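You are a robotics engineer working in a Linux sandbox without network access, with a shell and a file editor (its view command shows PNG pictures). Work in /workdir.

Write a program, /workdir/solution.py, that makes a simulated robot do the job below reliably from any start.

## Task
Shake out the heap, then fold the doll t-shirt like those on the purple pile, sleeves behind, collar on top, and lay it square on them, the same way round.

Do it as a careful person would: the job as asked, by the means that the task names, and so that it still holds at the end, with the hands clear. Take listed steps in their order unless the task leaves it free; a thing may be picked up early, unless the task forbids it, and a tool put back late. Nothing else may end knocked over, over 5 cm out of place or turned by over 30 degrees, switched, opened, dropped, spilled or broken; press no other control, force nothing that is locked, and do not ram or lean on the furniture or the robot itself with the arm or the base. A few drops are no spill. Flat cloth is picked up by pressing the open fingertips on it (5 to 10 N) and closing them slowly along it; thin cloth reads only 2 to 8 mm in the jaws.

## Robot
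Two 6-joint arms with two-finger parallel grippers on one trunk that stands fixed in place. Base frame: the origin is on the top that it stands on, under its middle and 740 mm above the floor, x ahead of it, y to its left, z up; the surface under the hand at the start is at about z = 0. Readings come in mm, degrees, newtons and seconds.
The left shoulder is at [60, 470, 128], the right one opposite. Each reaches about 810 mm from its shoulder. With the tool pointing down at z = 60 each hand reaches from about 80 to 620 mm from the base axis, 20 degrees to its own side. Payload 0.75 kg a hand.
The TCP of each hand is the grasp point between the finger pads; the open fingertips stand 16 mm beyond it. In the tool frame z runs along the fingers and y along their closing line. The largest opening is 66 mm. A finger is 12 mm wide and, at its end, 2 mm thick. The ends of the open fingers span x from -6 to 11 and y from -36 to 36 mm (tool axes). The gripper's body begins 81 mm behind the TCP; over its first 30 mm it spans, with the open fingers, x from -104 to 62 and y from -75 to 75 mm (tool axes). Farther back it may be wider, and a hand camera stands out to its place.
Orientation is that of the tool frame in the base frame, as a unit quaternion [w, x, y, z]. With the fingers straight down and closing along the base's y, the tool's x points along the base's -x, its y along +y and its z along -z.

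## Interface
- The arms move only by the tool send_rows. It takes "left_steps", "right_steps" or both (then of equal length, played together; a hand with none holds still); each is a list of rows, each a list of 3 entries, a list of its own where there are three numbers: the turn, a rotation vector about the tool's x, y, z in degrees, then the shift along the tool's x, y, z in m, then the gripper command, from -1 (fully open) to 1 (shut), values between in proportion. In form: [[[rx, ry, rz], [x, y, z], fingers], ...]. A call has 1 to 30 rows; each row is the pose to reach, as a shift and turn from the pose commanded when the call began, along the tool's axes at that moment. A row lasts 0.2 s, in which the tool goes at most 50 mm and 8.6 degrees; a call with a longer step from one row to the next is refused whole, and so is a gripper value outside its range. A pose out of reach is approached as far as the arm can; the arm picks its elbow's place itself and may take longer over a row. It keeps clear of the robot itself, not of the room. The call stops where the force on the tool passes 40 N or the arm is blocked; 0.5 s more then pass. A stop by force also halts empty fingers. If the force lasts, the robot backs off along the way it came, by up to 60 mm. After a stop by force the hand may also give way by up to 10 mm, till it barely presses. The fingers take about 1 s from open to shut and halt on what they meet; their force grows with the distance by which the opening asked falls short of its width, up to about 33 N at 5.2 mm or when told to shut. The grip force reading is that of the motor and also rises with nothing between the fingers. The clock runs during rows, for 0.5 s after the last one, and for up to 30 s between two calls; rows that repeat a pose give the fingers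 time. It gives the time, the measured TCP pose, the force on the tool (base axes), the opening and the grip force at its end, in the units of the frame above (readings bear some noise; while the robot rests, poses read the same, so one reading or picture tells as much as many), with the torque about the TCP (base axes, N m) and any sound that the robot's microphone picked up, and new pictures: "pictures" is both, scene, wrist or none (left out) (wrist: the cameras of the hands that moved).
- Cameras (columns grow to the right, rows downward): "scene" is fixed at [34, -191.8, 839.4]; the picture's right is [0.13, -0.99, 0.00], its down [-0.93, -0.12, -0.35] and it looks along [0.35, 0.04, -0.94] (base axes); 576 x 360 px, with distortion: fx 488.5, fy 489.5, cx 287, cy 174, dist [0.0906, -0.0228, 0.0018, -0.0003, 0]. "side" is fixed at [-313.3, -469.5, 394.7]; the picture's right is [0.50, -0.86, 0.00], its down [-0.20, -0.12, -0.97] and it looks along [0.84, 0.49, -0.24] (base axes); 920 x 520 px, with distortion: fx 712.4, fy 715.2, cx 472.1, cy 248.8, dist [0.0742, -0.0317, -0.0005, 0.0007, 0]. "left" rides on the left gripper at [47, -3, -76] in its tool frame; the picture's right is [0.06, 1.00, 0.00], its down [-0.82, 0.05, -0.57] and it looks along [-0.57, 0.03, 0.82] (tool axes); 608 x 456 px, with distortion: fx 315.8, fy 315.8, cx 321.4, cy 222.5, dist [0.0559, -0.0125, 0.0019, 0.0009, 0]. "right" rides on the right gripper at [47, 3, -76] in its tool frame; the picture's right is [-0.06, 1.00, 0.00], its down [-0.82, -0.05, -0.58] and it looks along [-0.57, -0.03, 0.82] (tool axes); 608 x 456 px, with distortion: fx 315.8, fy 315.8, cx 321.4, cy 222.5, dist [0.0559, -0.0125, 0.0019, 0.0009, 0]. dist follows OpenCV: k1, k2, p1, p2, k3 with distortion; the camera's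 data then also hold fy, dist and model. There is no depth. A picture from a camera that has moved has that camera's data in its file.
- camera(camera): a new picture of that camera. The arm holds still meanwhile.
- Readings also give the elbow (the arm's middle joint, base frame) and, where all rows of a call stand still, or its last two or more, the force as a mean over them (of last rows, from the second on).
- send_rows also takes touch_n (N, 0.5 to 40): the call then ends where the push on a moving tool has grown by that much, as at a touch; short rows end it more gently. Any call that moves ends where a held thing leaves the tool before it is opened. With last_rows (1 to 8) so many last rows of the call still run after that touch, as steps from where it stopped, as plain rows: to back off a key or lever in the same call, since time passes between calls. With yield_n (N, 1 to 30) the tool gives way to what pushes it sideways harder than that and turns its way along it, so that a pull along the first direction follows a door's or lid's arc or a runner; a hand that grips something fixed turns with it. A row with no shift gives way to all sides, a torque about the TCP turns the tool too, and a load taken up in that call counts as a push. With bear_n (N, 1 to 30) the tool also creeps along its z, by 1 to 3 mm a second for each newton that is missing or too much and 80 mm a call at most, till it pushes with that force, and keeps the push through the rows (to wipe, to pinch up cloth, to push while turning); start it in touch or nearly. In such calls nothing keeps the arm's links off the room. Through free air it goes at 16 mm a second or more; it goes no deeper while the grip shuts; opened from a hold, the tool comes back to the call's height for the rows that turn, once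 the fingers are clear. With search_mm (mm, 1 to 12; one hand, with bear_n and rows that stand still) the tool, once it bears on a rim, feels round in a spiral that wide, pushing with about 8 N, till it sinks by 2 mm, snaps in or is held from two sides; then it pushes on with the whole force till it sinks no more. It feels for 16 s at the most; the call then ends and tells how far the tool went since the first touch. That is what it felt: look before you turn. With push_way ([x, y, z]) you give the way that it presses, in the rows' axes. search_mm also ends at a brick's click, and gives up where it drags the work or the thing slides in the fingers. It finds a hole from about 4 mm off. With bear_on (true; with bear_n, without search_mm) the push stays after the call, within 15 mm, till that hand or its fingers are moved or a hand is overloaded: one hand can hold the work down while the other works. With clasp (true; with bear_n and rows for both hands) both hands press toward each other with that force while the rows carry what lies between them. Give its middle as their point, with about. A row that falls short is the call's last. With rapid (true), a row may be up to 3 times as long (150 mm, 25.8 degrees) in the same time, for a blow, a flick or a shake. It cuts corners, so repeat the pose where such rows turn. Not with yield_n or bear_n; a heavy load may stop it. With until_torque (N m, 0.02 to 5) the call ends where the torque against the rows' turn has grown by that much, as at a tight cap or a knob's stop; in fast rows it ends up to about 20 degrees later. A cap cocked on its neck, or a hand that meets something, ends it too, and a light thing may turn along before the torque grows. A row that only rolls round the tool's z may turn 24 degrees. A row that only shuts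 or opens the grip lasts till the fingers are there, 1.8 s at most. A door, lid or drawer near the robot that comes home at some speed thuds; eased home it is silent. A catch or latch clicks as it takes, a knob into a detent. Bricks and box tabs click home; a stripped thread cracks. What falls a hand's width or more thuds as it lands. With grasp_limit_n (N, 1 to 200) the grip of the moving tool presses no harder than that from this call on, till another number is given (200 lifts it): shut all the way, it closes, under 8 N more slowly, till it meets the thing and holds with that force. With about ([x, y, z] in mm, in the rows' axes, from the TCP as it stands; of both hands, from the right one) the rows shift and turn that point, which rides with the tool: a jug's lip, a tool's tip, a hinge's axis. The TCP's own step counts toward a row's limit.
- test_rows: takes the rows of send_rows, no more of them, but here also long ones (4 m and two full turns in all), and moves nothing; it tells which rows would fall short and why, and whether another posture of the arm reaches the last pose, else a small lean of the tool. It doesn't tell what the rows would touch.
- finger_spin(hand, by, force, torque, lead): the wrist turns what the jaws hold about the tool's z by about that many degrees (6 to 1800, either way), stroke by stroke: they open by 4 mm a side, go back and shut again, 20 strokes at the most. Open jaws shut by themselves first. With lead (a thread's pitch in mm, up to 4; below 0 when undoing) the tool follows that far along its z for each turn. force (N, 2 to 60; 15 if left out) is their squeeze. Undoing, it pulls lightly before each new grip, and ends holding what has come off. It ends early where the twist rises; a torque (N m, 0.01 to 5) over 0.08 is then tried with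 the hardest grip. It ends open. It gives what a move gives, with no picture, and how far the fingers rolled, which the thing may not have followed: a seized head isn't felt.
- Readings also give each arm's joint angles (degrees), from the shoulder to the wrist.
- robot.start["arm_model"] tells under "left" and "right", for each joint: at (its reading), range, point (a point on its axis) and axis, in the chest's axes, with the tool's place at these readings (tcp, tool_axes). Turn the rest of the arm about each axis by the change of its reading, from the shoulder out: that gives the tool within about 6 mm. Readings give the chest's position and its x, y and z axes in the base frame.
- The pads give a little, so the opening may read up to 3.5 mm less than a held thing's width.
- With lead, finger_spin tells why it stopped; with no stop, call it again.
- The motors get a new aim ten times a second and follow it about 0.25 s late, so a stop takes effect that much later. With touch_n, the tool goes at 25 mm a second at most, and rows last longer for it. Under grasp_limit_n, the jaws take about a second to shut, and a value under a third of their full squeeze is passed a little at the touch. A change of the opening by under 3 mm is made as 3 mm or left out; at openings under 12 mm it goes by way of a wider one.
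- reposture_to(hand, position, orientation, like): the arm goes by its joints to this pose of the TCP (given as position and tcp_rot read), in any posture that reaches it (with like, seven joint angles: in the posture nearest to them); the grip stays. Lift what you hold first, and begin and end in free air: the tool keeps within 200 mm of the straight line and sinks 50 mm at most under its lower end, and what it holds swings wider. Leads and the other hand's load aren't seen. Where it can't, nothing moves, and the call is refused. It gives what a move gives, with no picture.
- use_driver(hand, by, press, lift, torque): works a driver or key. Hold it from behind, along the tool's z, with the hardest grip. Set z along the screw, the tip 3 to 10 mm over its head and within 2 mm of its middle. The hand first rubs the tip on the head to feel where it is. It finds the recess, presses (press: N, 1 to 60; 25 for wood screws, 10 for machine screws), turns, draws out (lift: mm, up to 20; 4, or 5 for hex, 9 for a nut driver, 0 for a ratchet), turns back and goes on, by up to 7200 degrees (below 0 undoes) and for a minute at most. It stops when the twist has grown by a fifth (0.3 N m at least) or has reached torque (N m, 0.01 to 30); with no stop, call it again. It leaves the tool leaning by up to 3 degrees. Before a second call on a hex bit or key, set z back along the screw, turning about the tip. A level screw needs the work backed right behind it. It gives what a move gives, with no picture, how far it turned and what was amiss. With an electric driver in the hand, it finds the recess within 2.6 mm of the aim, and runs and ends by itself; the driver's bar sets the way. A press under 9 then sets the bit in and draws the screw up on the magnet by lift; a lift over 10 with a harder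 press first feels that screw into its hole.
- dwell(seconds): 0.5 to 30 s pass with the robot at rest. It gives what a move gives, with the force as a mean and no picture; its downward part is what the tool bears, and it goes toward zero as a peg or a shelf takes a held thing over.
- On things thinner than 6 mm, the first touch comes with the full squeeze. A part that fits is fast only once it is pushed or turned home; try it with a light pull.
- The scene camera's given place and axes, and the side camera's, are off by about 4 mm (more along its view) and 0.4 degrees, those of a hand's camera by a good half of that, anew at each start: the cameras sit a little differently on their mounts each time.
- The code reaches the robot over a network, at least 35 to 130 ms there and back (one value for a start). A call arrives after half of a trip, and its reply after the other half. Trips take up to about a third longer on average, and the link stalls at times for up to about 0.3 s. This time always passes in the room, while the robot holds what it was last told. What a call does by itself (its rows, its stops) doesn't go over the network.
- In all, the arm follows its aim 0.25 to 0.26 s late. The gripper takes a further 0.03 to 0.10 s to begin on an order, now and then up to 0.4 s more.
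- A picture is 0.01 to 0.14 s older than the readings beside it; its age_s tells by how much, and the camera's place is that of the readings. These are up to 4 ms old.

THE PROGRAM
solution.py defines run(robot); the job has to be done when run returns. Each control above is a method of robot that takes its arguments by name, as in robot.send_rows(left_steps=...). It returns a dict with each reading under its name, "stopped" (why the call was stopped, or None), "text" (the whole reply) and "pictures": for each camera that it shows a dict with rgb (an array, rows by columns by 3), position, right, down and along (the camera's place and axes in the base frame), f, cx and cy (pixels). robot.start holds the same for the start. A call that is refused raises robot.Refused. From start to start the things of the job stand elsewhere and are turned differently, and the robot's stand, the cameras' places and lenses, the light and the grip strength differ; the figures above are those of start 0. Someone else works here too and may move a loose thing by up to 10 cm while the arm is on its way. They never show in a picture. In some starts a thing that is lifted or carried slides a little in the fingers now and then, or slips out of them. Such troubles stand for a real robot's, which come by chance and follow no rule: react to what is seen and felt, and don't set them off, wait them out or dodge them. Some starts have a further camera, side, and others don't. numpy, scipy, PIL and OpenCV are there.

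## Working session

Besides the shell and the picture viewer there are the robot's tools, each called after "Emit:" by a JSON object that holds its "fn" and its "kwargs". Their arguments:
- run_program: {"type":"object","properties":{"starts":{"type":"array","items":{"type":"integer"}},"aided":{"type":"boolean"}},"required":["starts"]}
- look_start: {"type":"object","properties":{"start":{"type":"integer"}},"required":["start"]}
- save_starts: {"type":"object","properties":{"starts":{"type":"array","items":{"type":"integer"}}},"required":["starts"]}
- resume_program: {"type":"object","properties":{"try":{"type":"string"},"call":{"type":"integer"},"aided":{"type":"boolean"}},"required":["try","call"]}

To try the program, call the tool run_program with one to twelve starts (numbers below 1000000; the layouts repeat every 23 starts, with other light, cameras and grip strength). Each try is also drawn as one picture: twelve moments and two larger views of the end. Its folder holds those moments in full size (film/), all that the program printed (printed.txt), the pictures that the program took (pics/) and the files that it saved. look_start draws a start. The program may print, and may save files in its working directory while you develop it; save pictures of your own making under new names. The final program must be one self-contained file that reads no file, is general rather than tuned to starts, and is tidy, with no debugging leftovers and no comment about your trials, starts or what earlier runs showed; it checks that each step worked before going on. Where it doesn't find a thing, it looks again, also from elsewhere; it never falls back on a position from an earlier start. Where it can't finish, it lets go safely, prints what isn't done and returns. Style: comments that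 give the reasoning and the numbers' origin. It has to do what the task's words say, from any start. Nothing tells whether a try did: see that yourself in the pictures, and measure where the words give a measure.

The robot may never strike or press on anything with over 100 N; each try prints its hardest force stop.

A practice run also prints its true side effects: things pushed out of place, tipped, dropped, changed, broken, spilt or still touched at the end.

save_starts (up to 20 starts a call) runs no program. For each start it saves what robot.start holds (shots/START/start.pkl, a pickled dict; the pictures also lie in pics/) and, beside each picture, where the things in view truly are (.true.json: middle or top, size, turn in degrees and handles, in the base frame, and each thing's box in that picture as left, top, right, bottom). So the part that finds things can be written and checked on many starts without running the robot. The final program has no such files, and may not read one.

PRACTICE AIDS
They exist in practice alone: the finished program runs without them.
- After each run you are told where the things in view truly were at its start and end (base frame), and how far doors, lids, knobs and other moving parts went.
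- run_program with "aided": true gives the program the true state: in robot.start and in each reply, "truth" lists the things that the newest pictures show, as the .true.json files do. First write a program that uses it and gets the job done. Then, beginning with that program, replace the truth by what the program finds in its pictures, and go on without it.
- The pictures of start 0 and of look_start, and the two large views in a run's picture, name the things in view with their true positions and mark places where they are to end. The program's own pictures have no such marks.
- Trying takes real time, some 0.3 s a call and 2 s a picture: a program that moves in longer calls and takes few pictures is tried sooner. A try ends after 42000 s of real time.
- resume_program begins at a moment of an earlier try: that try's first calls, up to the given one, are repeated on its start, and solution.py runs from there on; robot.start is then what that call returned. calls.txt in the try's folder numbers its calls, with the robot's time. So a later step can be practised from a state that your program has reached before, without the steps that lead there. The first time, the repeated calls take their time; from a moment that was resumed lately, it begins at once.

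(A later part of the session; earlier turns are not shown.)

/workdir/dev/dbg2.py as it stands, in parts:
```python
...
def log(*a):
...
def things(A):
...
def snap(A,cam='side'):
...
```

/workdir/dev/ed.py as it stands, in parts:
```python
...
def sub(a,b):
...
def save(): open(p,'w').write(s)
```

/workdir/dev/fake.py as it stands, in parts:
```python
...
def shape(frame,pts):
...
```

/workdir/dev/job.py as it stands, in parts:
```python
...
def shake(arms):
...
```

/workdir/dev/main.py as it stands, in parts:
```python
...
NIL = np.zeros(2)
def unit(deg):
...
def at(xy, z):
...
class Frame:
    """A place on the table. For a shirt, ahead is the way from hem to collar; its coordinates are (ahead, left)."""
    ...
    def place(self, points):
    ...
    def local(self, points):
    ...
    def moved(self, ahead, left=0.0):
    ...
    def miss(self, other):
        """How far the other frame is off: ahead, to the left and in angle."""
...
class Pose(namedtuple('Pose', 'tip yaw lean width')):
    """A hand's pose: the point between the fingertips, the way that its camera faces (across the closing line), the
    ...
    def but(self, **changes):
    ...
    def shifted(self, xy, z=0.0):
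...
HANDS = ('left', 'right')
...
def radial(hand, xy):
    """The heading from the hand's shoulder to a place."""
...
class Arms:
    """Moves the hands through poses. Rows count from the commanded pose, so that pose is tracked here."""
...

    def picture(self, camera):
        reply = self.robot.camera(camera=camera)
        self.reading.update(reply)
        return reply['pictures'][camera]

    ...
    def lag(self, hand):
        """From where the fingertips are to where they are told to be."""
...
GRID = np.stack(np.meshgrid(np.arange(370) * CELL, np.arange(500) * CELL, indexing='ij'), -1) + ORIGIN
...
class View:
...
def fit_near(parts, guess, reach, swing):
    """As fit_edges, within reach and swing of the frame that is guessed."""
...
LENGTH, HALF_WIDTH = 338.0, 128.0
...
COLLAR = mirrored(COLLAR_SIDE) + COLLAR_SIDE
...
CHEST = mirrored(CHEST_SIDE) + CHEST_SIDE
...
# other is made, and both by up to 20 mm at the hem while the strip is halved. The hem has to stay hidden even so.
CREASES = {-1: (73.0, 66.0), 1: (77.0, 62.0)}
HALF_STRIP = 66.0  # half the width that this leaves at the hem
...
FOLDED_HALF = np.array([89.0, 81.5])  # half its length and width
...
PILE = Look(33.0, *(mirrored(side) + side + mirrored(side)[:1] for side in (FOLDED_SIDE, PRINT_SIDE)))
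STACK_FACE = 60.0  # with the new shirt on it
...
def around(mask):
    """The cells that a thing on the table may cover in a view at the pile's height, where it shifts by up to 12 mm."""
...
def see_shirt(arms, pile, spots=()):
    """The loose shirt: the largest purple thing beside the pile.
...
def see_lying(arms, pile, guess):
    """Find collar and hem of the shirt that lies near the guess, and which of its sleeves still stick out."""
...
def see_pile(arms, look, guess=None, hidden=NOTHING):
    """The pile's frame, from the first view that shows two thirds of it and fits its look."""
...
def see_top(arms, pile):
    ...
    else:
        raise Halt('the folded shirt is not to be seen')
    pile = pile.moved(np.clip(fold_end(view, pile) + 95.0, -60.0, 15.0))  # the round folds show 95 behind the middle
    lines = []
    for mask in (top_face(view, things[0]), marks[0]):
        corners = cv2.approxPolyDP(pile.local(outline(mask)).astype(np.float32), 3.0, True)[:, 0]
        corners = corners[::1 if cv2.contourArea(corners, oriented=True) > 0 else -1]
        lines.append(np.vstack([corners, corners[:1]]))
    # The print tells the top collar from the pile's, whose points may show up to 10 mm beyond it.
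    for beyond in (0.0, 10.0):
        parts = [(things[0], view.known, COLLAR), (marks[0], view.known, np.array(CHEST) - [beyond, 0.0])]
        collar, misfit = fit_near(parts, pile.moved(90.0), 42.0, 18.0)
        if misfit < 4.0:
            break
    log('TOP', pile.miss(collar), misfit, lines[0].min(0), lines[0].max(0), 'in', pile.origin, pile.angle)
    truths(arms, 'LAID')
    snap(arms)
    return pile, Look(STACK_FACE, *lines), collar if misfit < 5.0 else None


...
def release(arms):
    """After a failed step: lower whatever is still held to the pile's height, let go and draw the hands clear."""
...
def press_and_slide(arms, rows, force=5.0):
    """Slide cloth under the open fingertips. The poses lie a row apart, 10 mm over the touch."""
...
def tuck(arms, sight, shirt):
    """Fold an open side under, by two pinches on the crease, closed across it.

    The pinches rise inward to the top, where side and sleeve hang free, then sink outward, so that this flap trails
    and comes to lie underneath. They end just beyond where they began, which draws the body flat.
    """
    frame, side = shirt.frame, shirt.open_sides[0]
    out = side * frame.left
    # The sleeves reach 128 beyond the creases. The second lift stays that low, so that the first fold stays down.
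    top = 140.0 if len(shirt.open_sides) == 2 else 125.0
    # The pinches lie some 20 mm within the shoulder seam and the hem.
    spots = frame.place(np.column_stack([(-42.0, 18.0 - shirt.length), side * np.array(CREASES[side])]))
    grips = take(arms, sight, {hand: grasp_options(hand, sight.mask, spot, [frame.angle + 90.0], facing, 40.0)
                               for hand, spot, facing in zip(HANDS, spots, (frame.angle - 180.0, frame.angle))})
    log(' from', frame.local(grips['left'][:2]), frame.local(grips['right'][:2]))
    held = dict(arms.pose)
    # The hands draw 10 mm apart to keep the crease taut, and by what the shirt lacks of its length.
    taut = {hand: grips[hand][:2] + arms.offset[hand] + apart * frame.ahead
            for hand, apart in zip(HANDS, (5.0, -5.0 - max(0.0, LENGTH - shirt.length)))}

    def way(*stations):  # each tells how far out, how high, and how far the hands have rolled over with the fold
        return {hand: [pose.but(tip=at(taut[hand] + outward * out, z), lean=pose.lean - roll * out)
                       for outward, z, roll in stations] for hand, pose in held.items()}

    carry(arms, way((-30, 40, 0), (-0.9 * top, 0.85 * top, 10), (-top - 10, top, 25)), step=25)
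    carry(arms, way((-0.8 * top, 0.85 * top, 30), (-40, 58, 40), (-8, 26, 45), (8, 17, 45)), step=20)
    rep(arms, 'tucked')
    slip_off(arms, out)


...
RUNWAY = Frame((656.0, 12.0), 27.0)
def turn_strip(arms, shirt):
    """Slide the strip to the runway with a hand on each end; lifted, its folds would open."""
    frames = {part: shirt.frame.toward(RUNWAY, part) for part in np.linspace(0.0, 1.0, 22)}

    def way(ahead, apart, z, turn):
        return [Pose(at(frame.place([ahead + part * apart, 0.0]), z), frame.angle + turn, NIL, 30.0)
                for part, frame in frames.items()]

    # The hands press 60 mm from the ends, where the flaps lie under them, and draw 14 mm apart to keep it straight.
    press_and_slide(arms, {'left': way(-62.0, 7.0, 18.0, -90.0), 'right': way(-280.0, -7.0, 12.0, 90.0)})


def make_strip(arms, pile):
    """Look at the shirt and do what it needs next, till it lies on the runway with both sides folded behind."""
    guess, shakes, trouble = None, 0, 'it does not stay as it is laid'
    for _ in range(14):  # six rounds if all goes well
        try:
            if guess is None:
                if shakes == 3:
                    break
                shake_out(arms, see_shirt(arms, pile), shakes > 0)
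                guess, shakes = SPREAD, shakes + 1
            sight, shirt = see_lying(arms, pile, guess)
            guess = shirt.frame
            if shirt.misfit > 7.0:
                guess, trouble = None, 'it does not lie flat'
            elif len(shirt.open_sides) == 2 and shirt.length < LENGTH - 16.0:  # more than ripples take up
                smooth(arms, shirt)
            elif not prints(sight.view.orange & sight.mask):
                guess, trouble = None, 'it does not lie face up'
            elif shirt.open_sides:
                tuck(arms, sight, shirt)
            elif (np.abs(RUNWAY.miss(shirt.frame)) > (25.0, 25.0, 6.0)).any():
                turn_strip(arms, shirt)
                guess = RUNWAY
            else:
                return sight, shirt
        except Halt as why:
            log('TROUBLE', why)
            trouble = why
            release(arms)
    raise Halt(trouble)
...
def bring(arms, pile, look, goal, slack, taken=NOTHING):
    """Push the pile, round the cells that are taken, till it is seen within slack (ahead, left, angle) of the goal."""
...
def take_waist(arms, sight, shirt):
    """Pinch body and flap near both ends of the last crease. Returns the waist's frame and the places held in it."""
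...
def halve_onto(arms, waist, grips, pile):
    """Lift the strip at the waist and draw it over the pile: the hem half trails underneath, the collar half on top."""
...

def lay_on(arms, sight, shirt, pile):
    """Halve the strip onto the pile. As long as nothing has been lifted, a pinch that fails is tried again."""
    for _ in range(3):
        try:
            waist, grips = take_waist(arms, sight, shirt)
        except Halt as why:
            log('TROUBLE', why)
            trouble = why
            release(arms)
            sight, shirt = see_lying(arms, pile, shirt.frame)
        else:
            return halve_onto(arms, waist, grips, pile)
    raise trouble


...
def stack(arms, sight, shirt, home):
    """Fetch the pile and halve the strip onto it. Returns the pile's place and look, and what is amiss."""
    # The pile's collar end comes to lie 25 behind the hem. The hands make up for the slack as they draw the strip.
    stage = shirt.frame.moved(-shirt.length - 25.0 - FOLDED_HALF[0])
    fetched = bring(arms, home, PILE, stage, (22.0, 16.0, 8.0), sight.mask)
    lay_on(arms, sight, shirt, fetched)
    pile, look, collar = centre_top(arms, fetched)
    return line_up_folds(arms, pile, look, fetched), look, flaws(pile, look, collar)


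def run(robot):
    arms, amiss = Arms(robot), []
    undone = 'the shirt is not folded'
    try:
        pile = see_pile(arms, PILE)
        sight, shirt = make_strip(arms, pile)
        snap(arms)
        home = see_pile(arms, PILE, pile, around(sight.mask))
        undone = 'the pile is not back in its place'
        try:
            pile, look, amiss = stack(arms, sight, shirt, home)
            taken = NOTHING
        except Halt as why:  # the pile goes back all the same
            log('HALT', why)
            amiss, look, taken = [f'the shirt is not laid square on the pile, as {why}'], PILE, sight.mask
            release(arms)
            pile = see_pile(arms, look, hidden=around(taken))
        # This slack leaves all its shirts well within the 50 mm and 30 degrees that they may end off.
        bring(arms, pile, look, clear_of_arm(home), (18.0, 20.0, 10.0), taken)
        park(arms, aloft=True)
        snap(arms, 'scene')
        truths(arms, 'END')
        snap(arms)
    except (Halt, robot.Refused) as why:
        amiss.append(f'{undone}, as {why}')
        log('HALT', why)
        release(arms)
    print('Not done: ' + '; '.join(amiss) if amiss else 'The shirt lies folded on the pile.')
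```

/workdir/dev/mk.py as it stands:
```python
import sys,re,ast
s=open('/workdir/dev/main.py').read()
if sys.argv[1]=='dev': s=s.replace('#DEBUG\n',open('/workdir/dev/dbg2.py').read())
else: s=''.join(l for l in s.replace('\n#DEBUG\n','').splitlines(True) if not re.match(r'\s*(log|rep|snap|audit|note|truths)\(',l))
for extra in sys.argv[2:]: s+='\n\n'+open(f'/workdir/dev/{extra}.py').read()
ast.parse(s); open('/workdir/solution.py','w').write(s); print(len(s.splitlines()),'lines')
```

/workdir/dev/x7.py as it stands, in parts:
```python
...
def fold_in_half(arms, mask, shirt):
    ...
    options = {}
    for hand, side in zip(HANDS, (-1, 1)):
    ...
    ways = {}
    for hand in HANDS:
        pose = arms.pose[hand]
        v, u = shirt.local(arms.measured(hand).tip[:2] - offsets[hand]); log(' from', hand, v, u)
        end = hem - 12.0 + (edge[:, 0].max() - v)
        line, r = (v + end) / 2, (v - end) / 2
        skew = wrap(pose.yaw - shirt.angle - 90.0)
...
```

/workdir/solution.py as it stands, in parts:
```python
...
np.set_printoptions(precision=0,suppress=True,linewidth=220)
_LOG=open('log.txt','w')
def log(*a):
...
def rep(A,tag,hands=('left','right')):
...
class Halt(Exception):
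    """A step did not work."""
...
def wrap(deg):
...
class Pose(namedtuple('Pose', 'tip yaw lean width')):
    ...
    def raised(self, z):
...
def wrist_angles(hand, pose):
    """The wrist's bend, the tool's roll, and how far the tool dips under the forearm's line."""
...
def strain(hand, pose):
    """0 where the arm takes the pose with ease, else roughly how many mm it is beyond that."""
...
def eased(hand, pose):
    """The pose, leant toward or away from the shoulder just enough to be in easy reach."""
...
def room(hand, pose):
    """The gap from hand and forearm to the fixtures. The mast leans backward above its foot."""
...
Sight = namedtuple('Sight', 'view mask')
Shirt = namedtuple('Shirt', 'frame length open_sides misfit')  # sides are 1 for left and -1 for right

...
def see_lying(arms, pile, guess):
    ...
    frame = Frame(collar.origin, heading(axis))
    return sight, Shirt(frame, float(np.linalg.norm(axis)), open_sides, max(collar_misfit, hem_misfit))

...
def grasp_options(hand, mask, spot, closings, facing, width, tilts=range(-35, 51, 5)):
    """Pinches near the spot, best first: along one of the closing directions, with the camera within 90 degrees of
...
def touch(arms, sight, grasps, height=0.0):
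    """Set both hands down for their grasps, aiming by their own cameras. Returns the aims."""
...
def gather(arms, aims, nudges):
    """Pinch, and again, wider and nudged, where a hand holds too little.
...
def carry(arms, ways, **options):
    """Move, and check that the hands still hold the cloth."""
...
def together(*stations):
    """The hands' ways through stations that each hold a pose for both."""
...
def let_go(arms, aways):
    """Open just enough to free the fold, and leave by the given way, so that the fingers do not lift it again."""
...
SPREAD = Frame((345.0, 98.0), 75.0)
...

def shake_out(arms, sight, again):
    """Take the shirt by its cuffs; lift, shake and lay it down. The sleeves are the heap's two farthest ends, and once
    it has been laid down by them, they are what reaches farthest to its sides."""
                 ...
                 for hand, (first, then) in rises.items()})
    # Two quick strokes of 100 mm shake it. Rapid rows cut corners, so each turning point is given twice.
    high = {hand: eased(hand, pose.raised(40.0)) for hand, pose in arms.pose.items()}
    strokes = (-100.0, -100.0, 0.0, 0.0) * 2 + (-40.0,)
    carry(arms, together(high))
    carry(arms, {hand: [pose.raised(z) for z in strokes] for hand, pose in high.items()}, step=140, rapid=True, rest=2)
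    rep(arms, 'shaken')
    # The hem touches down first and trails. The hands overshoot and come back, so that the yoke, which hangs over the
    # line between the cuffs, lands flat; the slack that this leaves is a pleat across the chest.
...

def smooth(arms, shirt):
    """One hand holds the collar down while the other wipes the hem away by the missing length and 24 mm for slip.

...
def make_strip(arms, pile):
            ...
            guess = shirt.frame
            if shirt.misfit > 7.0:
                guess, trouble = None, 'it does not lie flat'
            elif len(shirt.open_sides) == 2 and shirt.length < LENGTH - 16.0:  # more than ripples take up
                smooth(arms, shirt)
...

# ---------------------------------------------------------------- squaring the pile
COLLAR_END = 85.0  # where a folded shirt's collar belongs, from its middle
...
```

View /workdir/view/a.png

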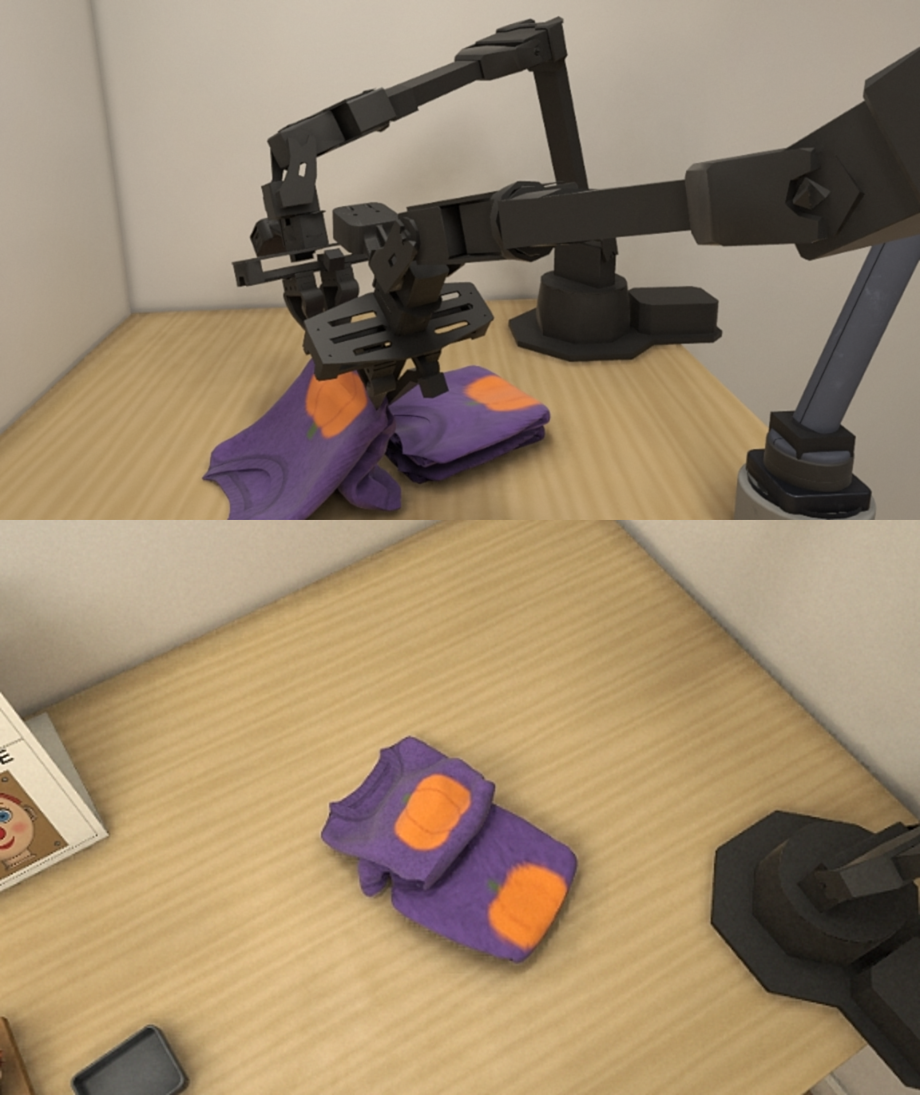

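```bash
cd /workdir && for f in runs/04{3,5,6,7,8}_*/log.txt; do grep "^lying" $f | tail -1 | awk '{printf "%s ", $NF}'; done; echo; cat > /tmp/e.py <<'E'
exec(open('/workdir/dev/ed.py').read())
# 1. nearly stretched arm at the start
sub('''    def picture(self, camera):
''','''    def bend_elbow(self, hand):
        """Draw a nearly stretched arm in by its joints. Its elbow, which is straight at a reading of 11 degrees, may
        be just past that, and rows would then bend it the wrong way, onto its stop."""
        joints = list(self.reading[hand + '_joint angles'])
        if joints[3] < 20.0:
            joints[3], inward = 60.0, -40.0 * unit(radial(hand, self.pose[hand].tip))
            position = (self.reading[hand + '_position'] + at(inward, 0.0)).tolist()
            self.reading.update(self.robot.reposture_to(hand=hand, position=position, like=joints,
                                                        orientation=self.reading[hand + '_tcp_rot']))
            self.pose[hand] = self.pose[hand].shifted(inward)
            log('BENT', self.reading[hand + '_joint angles'], self.lag(hand))

    def picture(self, camera):
''')
# 2. collar behind the pile's
sub('''    # The print tells the top collar from the pile's, whose points may show up to 10 mm beyond it.
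    for beyond in (0.0, 10.0):
        parts = [(things[0], view.known, COLLAR), (marks[0], view.known, np.array(CHEST) - [beyond, 0.0])]
        collar, misfit = fit_near(parts, pile.moved(90.0), 42.0, 18.0)
        if misfit < 4.0:
            break
''','''    # The print tells the top collar from the pile's, whose points may show up to 20 mm beyond it.
    for beyond in (0.0, 10.0, 20.0):
        parts = [(things[0], view.known, COLLAR), (marks[0], view.known, np.array(CHEST) - [beyond, 0.0])]
        points, misfit = fit_near(parts, pile.moved(90.0), 42.0, 18.0)
        if misfit < 4.0:
            break
    collar = points.moved(-beyond)
''')
# 3. slip recovery
sub('''    # The hands press 60 mm from the ends, where the flaps lie under them, and draw 14 mm apart to keep it straight.
    press_and_slide(arms, {'left': way(-62.0, 7.0, 18.0, -90.0), 'right': way(-280.0, -7.0, 12.0, 90.0)})


def make_strip(arms, pile):
    """Look at the shirt and do what it needs next, till it lies on the runway with both sides folded behind."""
    guess, shakes, trouble = None, 0, 'it does not stay as it is laid'
''','''    # The hands press 60 mm from the ends, where the flaps lie under them, and draw 14 mm apart to keep it straight,
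    # or more if it is rucked up.
    lack = max(0.0, LENGTH - shirt.length)
    press_and_slide(arms, {'left': way(-62.0, 7.0, 18.0, -90.0), 'right': way(lack - 280.0, -lack - 7.0, 12.0, 90.0)})


def make_strip(arms, pile, guess=None, most_shakes=3):
    """Look at the shirt and do what it needs next, till it lies on the runway with both sides folded behind.

    The guess tells where it lies flat, if it does.
    """
    shakes, trouble = 0, 'it does not stay as it is laid'
''')
sub("if shakes == 3:","if shakes == most_shakes:")
sub('''            elif (np.abs(RUNWAY.miss(shirt.frame)) > (25.0, 25.0, 6.0)).any():
''','''            elif (np.abs(RUNWAY.miss(shirt.frame)) > (25.0, 25.0, 6.0)).any() or shirt.length < LENGTH - 30.0:
''')
sub('''def lay_on(arms, sight, shirt, pile):
    """Halve the strip onto the pile. As long as nothing has been lifted, a pinch that fails is tried again."""
    for _ in range(3):
        try:
            waist, grips = take_waist(arms, sight, shirt)
        except Halt as why:
            log('TROUBLE', why)
            trouble = why
            release(arms)
            sight, shirt = see_lying(arms, pile, shirt.frame)
        else:
            return halve_onto(arms, waist, grips, pile)
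    raise trouble
''','''def draw_back(arms, pile, former):
    """Draw a strip that was lost on its way back to its former place, by the yoke, which unrolls its waist again."""
    for _ in range(3):
        cloth = GRID[see_shirt(arms, pile.moved(-60.0)).mask]  # its collar may have come as far as the pile's
        ahead = former.local(cloth)[:, 0]
        log('DRAW', ahead.max())
        if ahead.max() > -25.0:
            return
        spots = np.linspace(cloth[ahead > ahead.max() - 100.0].mean(0), former.place([-50.0, 0.0]), 20)
        heights = np.interp(pile.local(spots)[:, 0] - FOLDED_HALF[0], (0.0, 60.0), (STACK_FACE, 18.0))  # down its side
        press_and_slide(arms, {'left': [Pose(at(*step), former.angle - 90.0, NIL, 30.0) for step in zip(spots, heights)]})


def lay_on(arms, sight, shirt, pile):
    """Fetch the pile and halve the strip onto it. Returns the pile's place.

    If a pinch fails or slips, the strip is laid out for another try; the pile leaves no room to shake it out anew.
    """
    for _ in range(3):
        # The pile's collar end comes to lie 25 behind the hem. The hands make up for the slack as they draw the strip.
        stage = shirt.frame.moved(-shirt.length - 25.0 - FOLDED_HALF[0])
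        pile = bring(arms, pile, PILE, stage, (22.0, 16.0, 8.0), sight.mask)
        try:
            halve_onto(arms, *take_waist(arms, sight, shirt), pile)
            return pile
        except Halt as why:
            log('TROUBLE', why)
            trouble = why
        release(arms)
        draw_back(arms, pile, shirt.frame)
        sight, shirt = make_strip(arms, pile, shirt.frame, most_shakes=0)
        pile = see_pile(arms, PILE, pile, around(sight.mask))
    raise trouble
''')
sub('''    """Fetch the pile and halve the strip onto it. Returns the pile's place and look, and what is amiss."""
    # The pile's collar end comes to lie 25 behind the hem. The hands make up for the slack as they draw the strip.
    stage = shirt.frame.moved(-shirt.length - 25.0 - FOLDED_HALF[0])
    fetched = bring(arms, home, PILE, stage, (22.0, 16.0, 8.0), sight.mask)
    lay_on(arms, sight, shirt, fetched)
''','''    """Lay the strip on the pile and square it. Returns the pile's place and look, and what is amiss."""
    fetched = lay_on(arms, sight, shirt, home)
''')
sub('''    try:
        pile = see_pile(arms, PILE)
        sight, shirt = make_strip''','''    try:
        for hand in HANDS:
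            arms.bend_elbow(hand)
        pile = see_pile(arms, PILE)
        sight, shirt = make_strip''')
# 4. creases
sub("CREASES = {-1: (73.0, 66.0), 1: (77.0, 62.0)}","CREASES = {-1: (68.0, 66.0), 1: (78.0, 62.0)}")
sub('''    # The sleeves reach 128 beyond the creases. The second lift stays that low, so that the first fold stays down.
    top = 140.0 if len(shirt.open_sides) == 2 else 125.0
''','''    # The sleeves reach 135 and 125 beyond the creases. The second lift is no higher, so that the first fold stays down.
    top = 145.0 if len(shirt.open_sides) == 2 else 125.0
''')
save()
E
python3 /tmp/e.py; cat dev/ed.py; cat dev/near.sh
cat > dev/extra.py <<'E'
def run(robot):
    arms = Arms(robot)
    arms.pose['right'] = arms.pose['right'].but(width=0.0)
    arms.pose['left'] = arms.pose['left'].but(width=0.0)
    arms.offset['right'] = np.array([2.0, 6.0])
    pile = Frame((268.0, -194.0), 24.8)
    former = Frame((FX, FY), FA)
    release(arms)
    snap(arms)
    draw_back(arms, pile, former)
    snap(arms)
    sight, shirt = make_strip(arms, pile, former, most_shakes=0)
    snap(arms)
    pile = see_pile(arms, PILE, pile, around(sight.mask))
    print(stack(arms, sight, shirt, pile)[2])
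E
grep "^lying" runs/048_start310/log.txt | tail -1
```

```text
344.0 346.9 343.2 350.1 342.2 348.0 344.6 344.2 346.2 343.5 349.1 344.4 347.2 349.5 349.2 330.0 341.5 346.0 344.4 347.4 346.6 339.1 171.0 346.4 340.9 352.8 316.9 343.9 339.7 341.8 341.9 347.3 359.5 341.2 343.1 341.1 341.0 346.0 331.3 337.7 339.4 338.3 345.1 343.9 341.0 345.2 342.6 346.8 341.3 344.2 350.0 348.0 345.6 344.8 346.5 345.5 337.9 337.2 
p='/workdir/dev/main.py'; s=open(p).read()
def sub(a,b):
    global s
    assert s.count(a)==1,(s.count(a),a)
    s=s.replace(a,b)
def save(): open(p,'w').write(s)
seq 0 22 | xargs -P 2 -n 12 python3 /workdir/dev/dry.py q 2>&1 | awk '/^==/{if(n!="")printf "%s:%s ",n,m; n=$2;m=99} /NEAR/{if($2<m)m=$2} /HALT|Error|ROOM|STRAIN|ROLL/{printf "[%s %s] ",n,$0} END{print n":"m}'
lying [661   7] 30.0 2.2 | [ 358 -140] 25.0 1.8 | 25.8 337.2
```

```bash
cd /workdir && sed -i 's/Frame((FX, FY), FA)/Frame((661.0, 7.0), 25.8)/' dev/extra.py && awk 'length>120 && !/^ *(log|rep|snap|audit|note|truths)\(/{print FILENAME": "FNR": "length}' dev/main.py; sh dev/near.sh; python3 dev/mk.py dev extra
```

```text
dev/main.py: 1257: 122
12:99 13:99 14:99 15:99 16:13.8 17:99 18:17.8 19:99 20:9.2 21:99 22:99 0:13.0 1:99 2:99 3:12.5 4:14.3 5:15.6 6:99 7:99 8:14.5 9:99 10:99 11:99
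1447 lines
```

Emit:
{"fn": "resume_program", "kwargs": {"try": "048_start310", "call": 108}}

```text
start 310: the program crashed; ended at 483 s after 65 calls; force stops 0; side effects: doll pile was pushed out of place; doll tee is still touched; picture: runs/052_start310/film.png
truly, at the start (base frame, mm): purple doll t-shirt middle [390.0, -195.0, 21.0], its own corners (two of the hem, then the upper outer ends) [[303.0, -243.0, 2.0], [355.0, -250.0, 21.0], [445.0, -305.0, 3.0], [393.0, -95.0, 1.0]], the middle of its top edge [459.0, -256.0, 8.0], 26% lying open; folded doll t-shirt middle [390.0, -464.0, 30.0], turned -111.0 degrees; folded doll t-shirt middle [398.0, -469.0, 10.0], turned -114.0 degrees; scrap tray middle [285.0, 200.0, 11.0], turned -86.0 degrees
truly, at the end (base frame, mm): purple doll t-shirt middle [545.0, -56.0, 11.0], its own corners (two of the hem, then the upper outer ends) [[454.0, -70.0, 2.0], [537.0, -72.0, 2.0], [584.0, -2.0, 1.0], [624.0, -48.0, 9.0]], the middle of its top edge [656.0, 5.0, 2.0], 36% lying open; folded doll t-shirt middle [276.0, -191.0, 10.0], turned -64.0 degrees; folded doll t-shirt middle [269.0, -189.0, 30.0], turned -63.0 degrees; leaflet middle [639.0, 335.0, 133.0], turned -90.0 degrees; scrap tray middle [285.0, 200.0, 11.0], turned -86.0 degrees
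Traceback (most recent call last):
  File "solution.py", line 1444, in run
    sight, shirt = make_strip(arms, pile, former, most_shakes=0)
                   ~~~~~~~~~~^^^^^^^^^^^^^^^^^^^^^^^^^^^^^^^^^^^
  File "solution.py", line 1018, in make_strip
    raise Halt(trouble)
<run_path>.Halt: it does not stay as it is laid
```

```bash
cd /workdir && cut -c1-200 runs/052_start310/log.txt | head -40; ls runs/052_start310/pics | grep png | tr '\n' ' '; python3 - <<'E'
from PIL import Image
import glob
fs=sorted(glob.glob('runs/052_start310/pics/*_scene.png'))
fs=[f for f in fs if not f.endswith('000_scene.png')]
fs=fs[:5]+fs[-1:]
o=Image.new('RGB',(3*480,2*400))
for k,f in enumerate(fs): o.paste(Image.open(f).convert('RGB').crop((120,40,420,290)).resize((480,400)),((k%3)*480,(k//3)*400))
o.save('view/a.png'); print(fs)
E
```

```text
DRAW -250.0
slid t=237.1 | l [604 -34  17] e=[-12 -20   7] w=30.0
DRAW 1.9
lying [657  14] 33.8 2.1 | [ 507 -100] 35.8 6.4 | 37.0 189.0
   NEAR -0.1 [608 -23  18] [553 -65  12]
   NEAR -0.1 [608 -23  18] [553 -65  12]
slid t=253.6 | l [600 -35  15] e=[-12 -21   7] w=30.0 | r [ 426 -130    1] e=[18 -8  7] w=27.7
lying [651  14] 36.0 2.1 | [ 506 -109] 41.0 6.1 | 40.2 190.3
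   NEAR 3.1 [604 -26  18] [550 -71  12]
   NEAR 3.5 [604 -26  18] [550 -71  12]
slid t=271.6 | l [601 -34  14] e=[-11 -19   7] w=30.0 | r [ 424 -131    1] e=[16 -8  7] w=27.6
lying [645  29] 42.0 2.2 | [ 509 -110] 46.0 6.3 | 45.4 194.4
   NEAR 9.0 [602 -15  18] [549 -68  12]
   ROOM left -1.2 [586   6  98] -43.3 [ 32 -29]
   NEAR 9.0 [602 -15  18] [549 -68  12]
slid t=289.8 | l [598 -35  14] e=[-14 -20   7] w=30.0 | r [ 424 -135    1] e=[ 16 -13   7] w=27.7
lying [651  22] 39.0 2.2 | [ 505 -108] 44.0 6.1 | 41.8 195.4
   NEAR 5.3 [604 -19  18] [548 -69  12]
   NEAR 5.3 [604 -19  18] [548 -69  12]
slid t=308.1 | l [597 -33  14] e=[-15 -18   7] w=30.0 | r [ 423 -132    1] e=[ 16 -10   7] w=27.6
lying [651  22] 39.0 2.2 | [ 501 -113] 43.0 5.8 | 42.2 201.4
   NEAR 8.0 [605 -19  18] [544 -74  12]
   NEAR 8.0 [605 -19  18] [544 -74  12]
slid t=325.9 | l [594 -36  13] e=[-18 -21   7] w=30.0 | r [ 421 -134    1] e=[ 13 -12   7] w=27.6
lying [653  21] 39.0 2.3 | [ 499 -114] 44.0 6.1 | 41.3 205.0
   NEAR 8.9 [606 -20  18] [542 -76  12]
   NEAR 8.9 [606 -20  18] [542 -76  12]
slid t=343.5 | l [591 -34  13] e=[-21 -19   7] w=29.8 | r [ 417 -136    1] e=[ 10 -13   7] w=27.6
lying [651  21] 37.0 2.2 | [ 489 -111] 38.0 5.8 | 39.2 209.0
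   NEAR 6.2 [603 -18  18] [534 -74  12]
   NEAR 6.2 [603 -18  18] [534 -74  12]
slid t=361.0 | l [589 -32  13] e=[-23 -17   7] w=30.0 | r [ 413 -135    1] e=[  5 -12   7] w=27.6
lying [650  15] 35.0 2.4 | [469 -82] 15.0 6.2 | 28.4 206.1
   NEAR -9.8 [595 -14  18] [520 -55  12]
   NEAR -9.8 [595 -14  18] [520 -55  12]
slid t=378.3 | l [589 -29  13] e=[-22 -14   7] w=30.0 | r [ 406 -130    1] e=[-1 -8  7] w=27.6
lying [662 -10] 27.0 2.6 | [467 -80] 7.0 5.5 | 19.9 206.8
   NEAR -14.4 [603 -31  18] [522 -61  12]
   NEAR -14.4 [603 -31  18] [522 -61  12]
slid t=395.3 | l [589 -32  13] e=[-23 -16   7] w=30.0 | r [ 405 -132    1] e=[-2 -9  7] w=27.6
142_scene.png 147_scene.png 149_scene.png 154_scene.png 159_scene.png 164_scene.png 169_scene.png 174_scene.png 179_scene.png 183_scene.png 187_scene.png 191_scene.png 195_scene.png 199_scene.png 203_scene.png 207_scene.png ['runs/052_start310/pics/142_scene.png', 'runs/052_start310/pics/147_scene.png', 'runs/052_start310/pics/149_scene.png', 'runs/052_start310/pics/154_scene.png', 'runs/052_start310/pics/159_scene.png', 'runs/052_start310/pics/207_scene.png']
```

View /workdir/view/a.png

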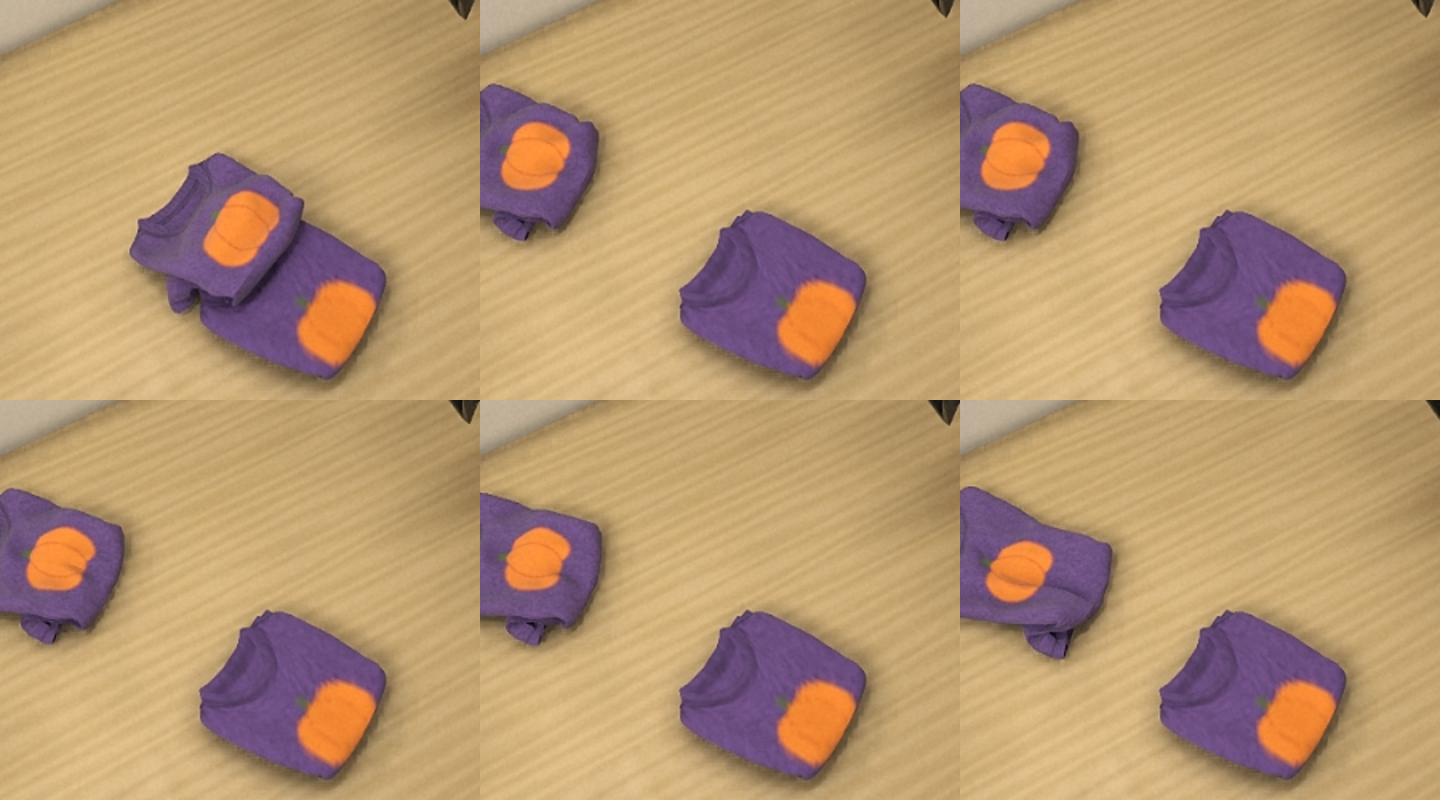

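```bash
cd /workdir; cat > /tmp/e.py <<'E'
exec(open('/workdir/dev/ed.py').read())
sub('''    # The hands press 60 mm from the ends, where the flaps lie under them, and draw 14 mm apart to keep it straight,
    # or more if it is rucked up.
    lack = max(0.0, LENGTH - shirt.length)
    press_and_slide(arms, {'left': way(-62.0, 7.0, 18.0, -90.0), 'right': way(lack - 280.0, -lack - 7.0, 12.0, 90.0)})


def make_strip(arms, pile, guess=None, most_shakes=3):
''','''    # The hands press 60 mm from the ends, where the flaps lie under them, and draw 14 mm apart to keep it straight.
    press_and_slide(arms, {'left': way(-62.0, 7.0, 18.0, -90.0), 'right': way(-280.0, -7.0, 12.0, 90.0)})


def make_strip(arms, pile, guess=None):
''')
sub('''    The guess tells where it lies flat, if it does.
    """
    shakes, trouble = 0, 'it does not stay as it is laid'
''','''    The guess tells where its collar lies, once it is no longer a heap.
    """
    shakes, trouble = 0 if guess is None else 1, 'it does not stay as it is laid'
''')
sub("if shakes == most_shakes:","if shakes == 4:")
sub(" or shirt.length < LENGTH - 30.0:",":")
sub('''            if shirt.misfit > 7.0:
                guess, trouble = None, 'it does not lie flat'
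''','''            crumpled = shirt.length < LENGTH - 45.0 or shirt.hem_misfit > 7.0
            if crumpled and shirt.collar_misfit < 4.5 and len(shirt.open_sides) < 2:
                unfold(arms, sight, shirt)
                guess = None
            elif max(shirt.collar_misfit, shirt.hem_misfit) > 7.0:
                guess, trouble = None, 'it does not lie flat'
''')
sub("'frame length open_sides misfit')","'frame length open_sides collar_misfit hem_misfit')")
sub("open_sides, max(collar_misfit, hem_misfit))","open_sides, collar_misfit, hem_misfit)")
sub('''    # Two quick strokes of 100 mm shake it. Rapid rows cut corners, so each turning point is given twice.
    high = {hand: eased(hand, pose.raised(40.0)) for hand, pose in arms.pose.items()}
    strokes = (-100.0, -100.0, 0.0, 0.0) * 2 + (-40.0,)
    carry(arms, together(high))
    carry(arms, {hand: [pose.raised(z) for z in strokes] for hand, pose in high.items()}, step=140, rapid=True, rest=2)
    rep(arms, 'shaken')
''','''    shake(arms, HANDS)
''')
sub('''def shake_out(arms, sight, again):
''','''def shake(arms, hands):
    """Two quick strokes of 100 mm. Rapid rows cut corners, so each turning point is given twice."""
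    high = {hand: eased(hand, arms.pose[hand].raised(40.0)) for hand in hands}
    strokes = (-100.0, -100.0, 0.0, 0.0) * 2 + (-40.0,)
    carry(arms, {hand: [pose] for hand, pose in high.items()})
    carry(arms, {hand: [pose.raised(z) for z in strokes] for hand, pose in high.items()}, step=140, rapid=True, rest=2)
    rep(arms, 'shaken')


def shake_out(arms, sight, again):
''')
sub('''def smooth(arms, shirt):
''','''def unfold(arms, sight, shirt):
    """Undo folds that have gone wrong and hide the sleeves: hang the shirt by the back of its collar, under which no
    flap lies, shake it, and lay it down with the hem trailing. Its sleeves can then be taken again."""
    frame = shirt.frame
    options = grasp_options('left', sight.mask, frame.place([-26.0, 0.0]), [frame.angle + 90.0], frame.angle - 180.0, 40.0)
    if not options:
        raise Halt('the collar is out of reach')
    gather(arms, touch(arms, sight, {'left': options[0]}), {'left': -4.0 * frame.ahead})
    way = [Pose(at(SPREAD.place([ahead, 0.0]), z), SPREAD.angle - 180.0, NIL, 0.0)
           for ahead, z in ((-200.0, 380.0), (-240.0, 300.0), (-100.0, 170.0), (20.0, 16.0))]
    carry(arms, {'left': [arms.pose['left'].raised(120.0), way[0]]})
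    snap(arms)
    shake(arms, ['left'])
    snap(arms)
    carry(arms, {'left': way[1:]})
    let_go(arms, {'left': SPREAD.ahead})


def smooth(arms, shirt):
''')
a=s.index('def draw_back('); b=s.index('# ---------------------------------------------------------------- squaring the pile')
s=s[:a]+'''def draw_back(arms, pile, former):
    """Slide a strip that was lost on its way off the pile, by its yoke, back toward its former place."""
    for _ in range(3):
        cloth = GRID[see_shirt(arms, pile.moved(-60.0)).mask]  # its collar may have come as far as the pile's
        ahead = former.local(cloth)[:, 0]
        log('DRAW', ahead.max())
        if ahead.max() > -110.0:  # halved, it is then 50 clear of the pile
            return
        spots = np.linspace(cloth[ahead > ahead.max() - 100.0].mean(0), former.place([-120.0, 0.0]), 16)
        heights = np.interp(pile.local(spots)[:, 0] - FOLDED_HALF[0], (0.0, 60.0), (STACK_FACE, 18.0))  # down its side
        way = [Pose(at(spot, z), former.angle - 90.0, NIL, 30.0) for spot, z in zip(spots, heights)]
        press_and_slide(arms, {'left': way})


def lay_on(arms, sight, shirt, home):
    """Fetch the pile and halve the strip onto it. Returns the pile's place.

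    If a pinch fails or slips, the pile goes back, which leaves room to make the strip anew for another try.
    """
    pile = home
    for _ in range(2):
        # The pile's collar end comes to lie 25 behind the hem. The hands make up for the slack as they draw the strip.
        stage = shirt.frame.moved(-shirt.length - 25.0 - FOLDED_HALF[0])
        pile = bring(arms, pile, PILE, stage, (22.0, 16.0, 8.0), sight.mask)
        try:
            halve_onto(arms, *take_waist(arms, sight, shirt), pile)
            return pile
        except Halt as why:
            log('TROUBLE', why)
            trouble = why
        release(arms)
        draw_back(arms, pile, shirt.frame)
        pile = bring(arms, see_pile(arms, PILE, pile, around(sight.mask)), PILE, home, (18.0, 20.0, 10.0), sight.mask)
        sight, shirt = make_strip(arms, pile, shirt.frame)
    raise trouble


'''+s[b:]
save()
E
python3 /tmp/e.py; cat > dev/extra.py <<'E'
def run(robot):
    arms = Arms(robot)
    arms.pose['right'] = arms.pose['right'].but(width=0.0)
    arms.pose['left'] = arms.pose['left'].but(width=0.0)
    arms.offset['right'] = np.array([2.0, 6.0])
    pile = Frame((268.0, -194.0), 24.8)
    former = Frame((661.0, 7.0), 25.8)
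    home = Frame((390.0, -464.0), -21.0)
    release(arms)
    draw_back(arms, pile, former)
    snap(arms)
    L = former.local(GRID); mask = (np.abs(L[..., 1]) < 80) & (L[..., 0] < 0) & (L[..., 0] > -338)
    pile = bring(arms, see_pile(arms, PILE, pile, around(mask)), PILE, home, (18.0, 20.0, 10.0), mask)
    try:
        sight, shirt = make_strip(arms, pile, former)
    except Halt as why:
        print(why)
    snap(arms)
E
python3 dev/mk.py dev extra; python3 - <<'E'
import numpy as np
g={}; src=open('/workdir/solution.py').read().replace("open('log.txt','w')","open('/tmp/log.txt','w')"); exec(src,g)
globals().update(g)
for ahead, z in ((-200.0, 380.0),(-200,420),(-200,320), (-240.0, 300.0), (-100.0, 170.0), (20.0, 16.0)):
    p=eased('left',Pose(at(SPREAD.place([ahead, 0.0]), z), SPREAD.angle - 180.0, NIL, 0.0)); print(p.tip,p.lean,strain('left',p),room('left',p),wrist_angles('left',p))
for c,a in (((590,-27),26),((656,12),27),((590,-27),40),((345,98),75)):
    f=Frame(c,a); m=np.ones(GRID.shape[:2],bool)
    o=grasp_options('left', m, f.place([-26.0, 0.0]), [f.angle + 90.0], f.angle - 180.0, 40.0)
    print(c,len(o),o[:1])
    o=grasp_options('left', m, f.place([-26.0, 0.0]), [f.angle + 90.0], f.angle, 40.0)
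    print(c,len(o),o[:1])
E
```

```text
1476 lines
[293. -95. 380.] [ 20. -49.] 0.0 213.76300536053623 [60. 37. 60.]
[293. -95. 420.] [ 23. -55.] 0.0 219.43888245270432 [59. 37. 59.]
[293. -95. 320.] [ 16. -40.] 0.0 207.35974219887487 [67. 37. 67.]
[ 283. -134.  300.] [ 16. -43.] 0.0 197.0272301600723 [62. 35. 62.]
[319.   1. 170.] [ 2. -4.] 0.0 218.76566436765538 [96. 44. 84.]
[350. 117.  16.] [0. 0.] 0.0 112.06948610938463 [63. 54. 63.]
(590, -27) 0 []
(590, -27) 0 []
(656, 12) 0 []
(656, 12) 0 []
(590, -27) 0 []
(590, -27) 0 []
(345, 98) 18 [Grasp(pose=Pose(tip=array([338.,  73.,   0.]), yaw=-105.0, lean=array([-1., -5.]), width=40.0), spot=array([338.,  73.]), cost=np.float64(1.50060524103762))]
(345, 98) 16 [Grasp(pose=Pose(tip=array([338.,  73.,   0.]), yaw=75.0, lean=array([1., 5.]), width=40.0), spot=array([338.,  73.]), cost=np.float64(3.8993947589623796))]
```

```bash
cd /workdir && cat > /tmp/e.py <<'E'
exec(open('/workdir/dev/ed.py').read())
sub('''    frame = shirt.frame
    options = grasp_options('left', sight.mask, frame.place([-26.0, 0.0]), [frame.angle + 90.0], frame.angle - 180.0, 40.0)
    if not options:
        raise Halt('the collar is out of reach')
    gather(arms, touch(arms, sight, {'left': options[0]}), {'left': -4.0 * frame.ahead})
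    way = [Pose(at(SPREAD.place([ahead, 0.0]), z), SPREAD.angle - 180.0, NIL, 0.0)
           for ahead, z in ((-200.0, 380.0), (-240.0, 300.0), (-100.0, 170.0), (20.0, 16.0))]
''','''    frame, spot = shirt.frame, shirt.frame.place([-30.0, 0.0])
    options = grasp_options('left', sight.mask, spot, [frame.angle, frame.angle + 90.0], radial('left', spot), 40.0)
    if not options:
        raise Halt('the collar is out of reach')
    gather(arms, touch(arms, sight, {'left': options[0]}), {'left': -4.0 * frame.ahead})
    yaw = options[0].pose.yaw + wrap(SPREAD.angle - frame.angle)
    way = [Pose(at(SPREAD.place([ahead, 0.0]), z), yaw, NIL, 0.0)
           for ahead, z in ((-200.0, 380.0), (-240.0, 300.0), (-100.0, 170.0), (20.0, 16.0))]
''')
save()
E
python3 /tmp/e.py; python3 dev/mk.py dev extra; python3 - <<'E'
import numpy as np
g={}; src=open('/workdir/solution.py').read().replace("open('log.txt','w')","open('/tmp/log.txt','w')"); exec(src,g)
globals().update(g)
for c,a in (((590,-27),26),((656,12),27),((590,-27),40),((345,98),75),((560,-50),20)):
    f=Frame(c,a); m=np.ones(GRID.shape[:2],bool); spot=f.place([-30,0])
    o=grasp_options('left', m, spot, [f.angle,f.angle + 90.0], radial('left',spot), 40.0)
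    print(c,len(o),o[:1])
E
```

```text
1477 lines
(590, -27) 2 [Grasp(pose=Pose(tip=array([563., -40.,   0.]), yaw=-63.99999999999999, lean=array([ 20., -40.]), width=40.0), spot=array([563., -40.]), cost=np.float64(107.2506682833486))]
(656, 12) 0 []
(590, -27) 3 [Grasp(pose=Pose(tip=array([567., -46.,   0.]), yaw=-50.00000000000001, lean=array([ 29., -34.]), width=40.0), spot=array([567., -46.]), cost=np.float64(105.25017224939762))]
(345, 98) 35 [Grasp(pose=Pose(tip=array([337.,  69.,   0.]), yaw=-14.999999999999986, lean=array([ 5., -1.]), width=40.0), spot=array([337.,  69.]), cost=np.float64(91.21020801912213))]
(560, -50) 3 [Grasp(pose=Pose(tip=array([532., -60.,   0.]), yaw=-70.0, lean=array([ 15., -42.]), width=40.0), spot=array([532., -60.]), cost=np.float64(105.7655849572548))]
```

Emit:
{"fn": "resume_program", "kwargs": {"try": "048_start310", "call": 108}}

```text
start 310: the program ran to its end; ended at 388 s after 110 calls; force stops 0; side effects: none; picture: runs/053_start310/film.png
truly, at the start (base frame, mm): purple doll t-shirt middle [390.0, -195.0, 21.0], its own corners (two of the hem, then the upper outer ends) [[303.0, -243.0, 2.0], [355.0, -250.0, 21.0], [445.0, -305.0, 3.0], [393.0, -95.0, 1.0]], the middle of its top edge [459.0, -256.0, 8.0], 26% lying open; folded doll t-shirt middle [390.0, -464.0, 30.0], turned -111.0 degrees; folded doll t-shirt middle [398.0, -469.0, 10.0], turned -114.0 degrees; scrap tray middle [285.0, 200.0, 11.0], turned -86.0 degrees
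truly, at the end (base frame, mm): purple doll t-shirt middle [329.0, -201.0, 33.0], its own corners (two of the hem, then the upper outer ends) [[371.0, -227.0, 1.0], [383.0, -184.0, 2.0], [353.0, -189.0, 54.0], [278.0, -200.0, 1.0]], the middle of its top edge [350.0, -169.0, 30.0], 16% lying open; folded doll t-shirt middle [388.0, -468.0, 30.0], turned -107.0 degrees; folded doll t-shirt middle [390.0, -480.0, 10.0], turned -106.0 degrees; scrap tray middle [285.0, 200.0, 11.0], turned -86.0 degrees; leaflet middle [639.0, 335.0, 133.0], turned -90.0 degrees
the two hands cannot both reach the shirt
```

```bash
cd /workdir && grep -v "^  e \|^ down\|tilt" runs/053_start310/log.txt | cut -c1-200 | head -40; ls runs/053_start310/pics | grep png | tr '\n' ' '; cat > dev/mont.py <<'E'
import sys,glob
from PIL import Image,ImageDraw
d,cols=sys.argv[1],int(sys.argv[2]); names=sys.argv[3:]
fs=[f'runs/{d}/pics/{n}.png' for n in names]
W,H=460,288
o=Image.new('RGB',(cols*W,-(-len(fs)//cols)*H))
for k,f in enumerate(fs):
    im=Image.open(f).convert('RGB').resize((W,H)); ImageDraw.Draw(im).text((4,4),names[k],fill=(255,0,0)); o.paste(im,((k%cols)*W,(k//cols)*H))
o.save('view/a.png')
E
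```

```text
DRAW -250.0
slid t=236.1 | l [541 -61  14] e=[-12 -16   7] w=30.6
DRAW -76.6
PILE [ 268 -194] 24.8 3.0 1.0
  plan 714.0 [(3, 136, 10), (3, 178, -53)]
PILE [ 350 -303] 41.1 2.6 1.0
  off [ 5 -0  6] with [2 6] 0.0
  plan 679.6 [(1, 41, 3), (3, 213, -60)]
PILE [ 324 -275] 47.3 2.8 1.0
  off [-4 -2  3] with [2 6] -3.6
  plan 501.2 [(3, 216, -65)]
PILE [ 384 -472] -17.5 3.0 1.0
  off [-3 -4  1] with [1 8] -5.4
BROUGHT 1.0 [-2 -9  4] 287.5
lying [595 -29] 28.8 2.2 | [ 440 -130] 34.8 6.1 | 33.1 184.9
 grasp [('left', ([570, -45]), -57, ([ 25, -38]))]
   STRAIN left 11.2 [569 -37  -0] -56.9 [ 23 -36]
pinch t=300.8 | l [563 -52   7] e=[ -5 -16   7] w=4.0
shaken t=307.7 | l [ 295 -105  354] e=[  2 -10 -26] w=3.2 | r [ 380 -480  190] e=[0 0 0] w=44.1
 grasp [('left', ([252,  52]), -22, ([23, -9])), ('right', ([378,  -8]), -12, ([-10,   2]))]
 offset left [2 4] 89.7
 offset right [-2 12] 97.6
pinch t=331.6 | l [256  54   6] e=[  3 -11   7] w=6.8 | r [376   9   7] e=[0 2 7] w=4.9
   NEAR 19.3 [253  65  21] [376   7  70]
   TEXT stopped in row 20 (left hand): the held thing left the tool; [3 2 5] [ 335 -177  356]
TROUBLE a move was stopped: stopped in row 20 (left hand): the held thing left the tool; the commanded pose is now the measured one
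TROUBLE the two hands cannot both reach the shirt
TROUBLE the two hands cannot both reach the shirt
TROUBLE the two hands cannot both reach the shirt
TROUBLE the two hands cannot both reach the shirt
TROUBLE the two hands cannot both reach the shirt
TROUBLE the two hands cannot both reach the shirt
TROUBLE the two hands cannot both reach the shirt
TROUBLE the two hands cannot both reach the shirt
TROUBLE the two hands cannot both reach the shirt
TROUBLE the two hands cannot both reach the shirt
TROUBLE the two hands cannot both reach the shirt
TROUBLE the two hands cannot both reach the shirt
142_scene.png 147_scene.png 149_scene.png 158_scene.png 165_scene.png 176_scene.png 178_scene.png 191_scene.png 193_left.png 194_right.png 206_scene.png 210_scene.png 214_scene.png 218_scene.png 222_scene.png 226_scene.png 230_scene.png 234_scene.png 238_scene.png 242_scene.png 246_scene.png 250_scene.png 
```

```bash
cd /workdir && python3 dev/mont.py 053_start310 3 147_scene 178_scene 191_scene 193_left 194_right 206_scene
```

```text
(no output)
```

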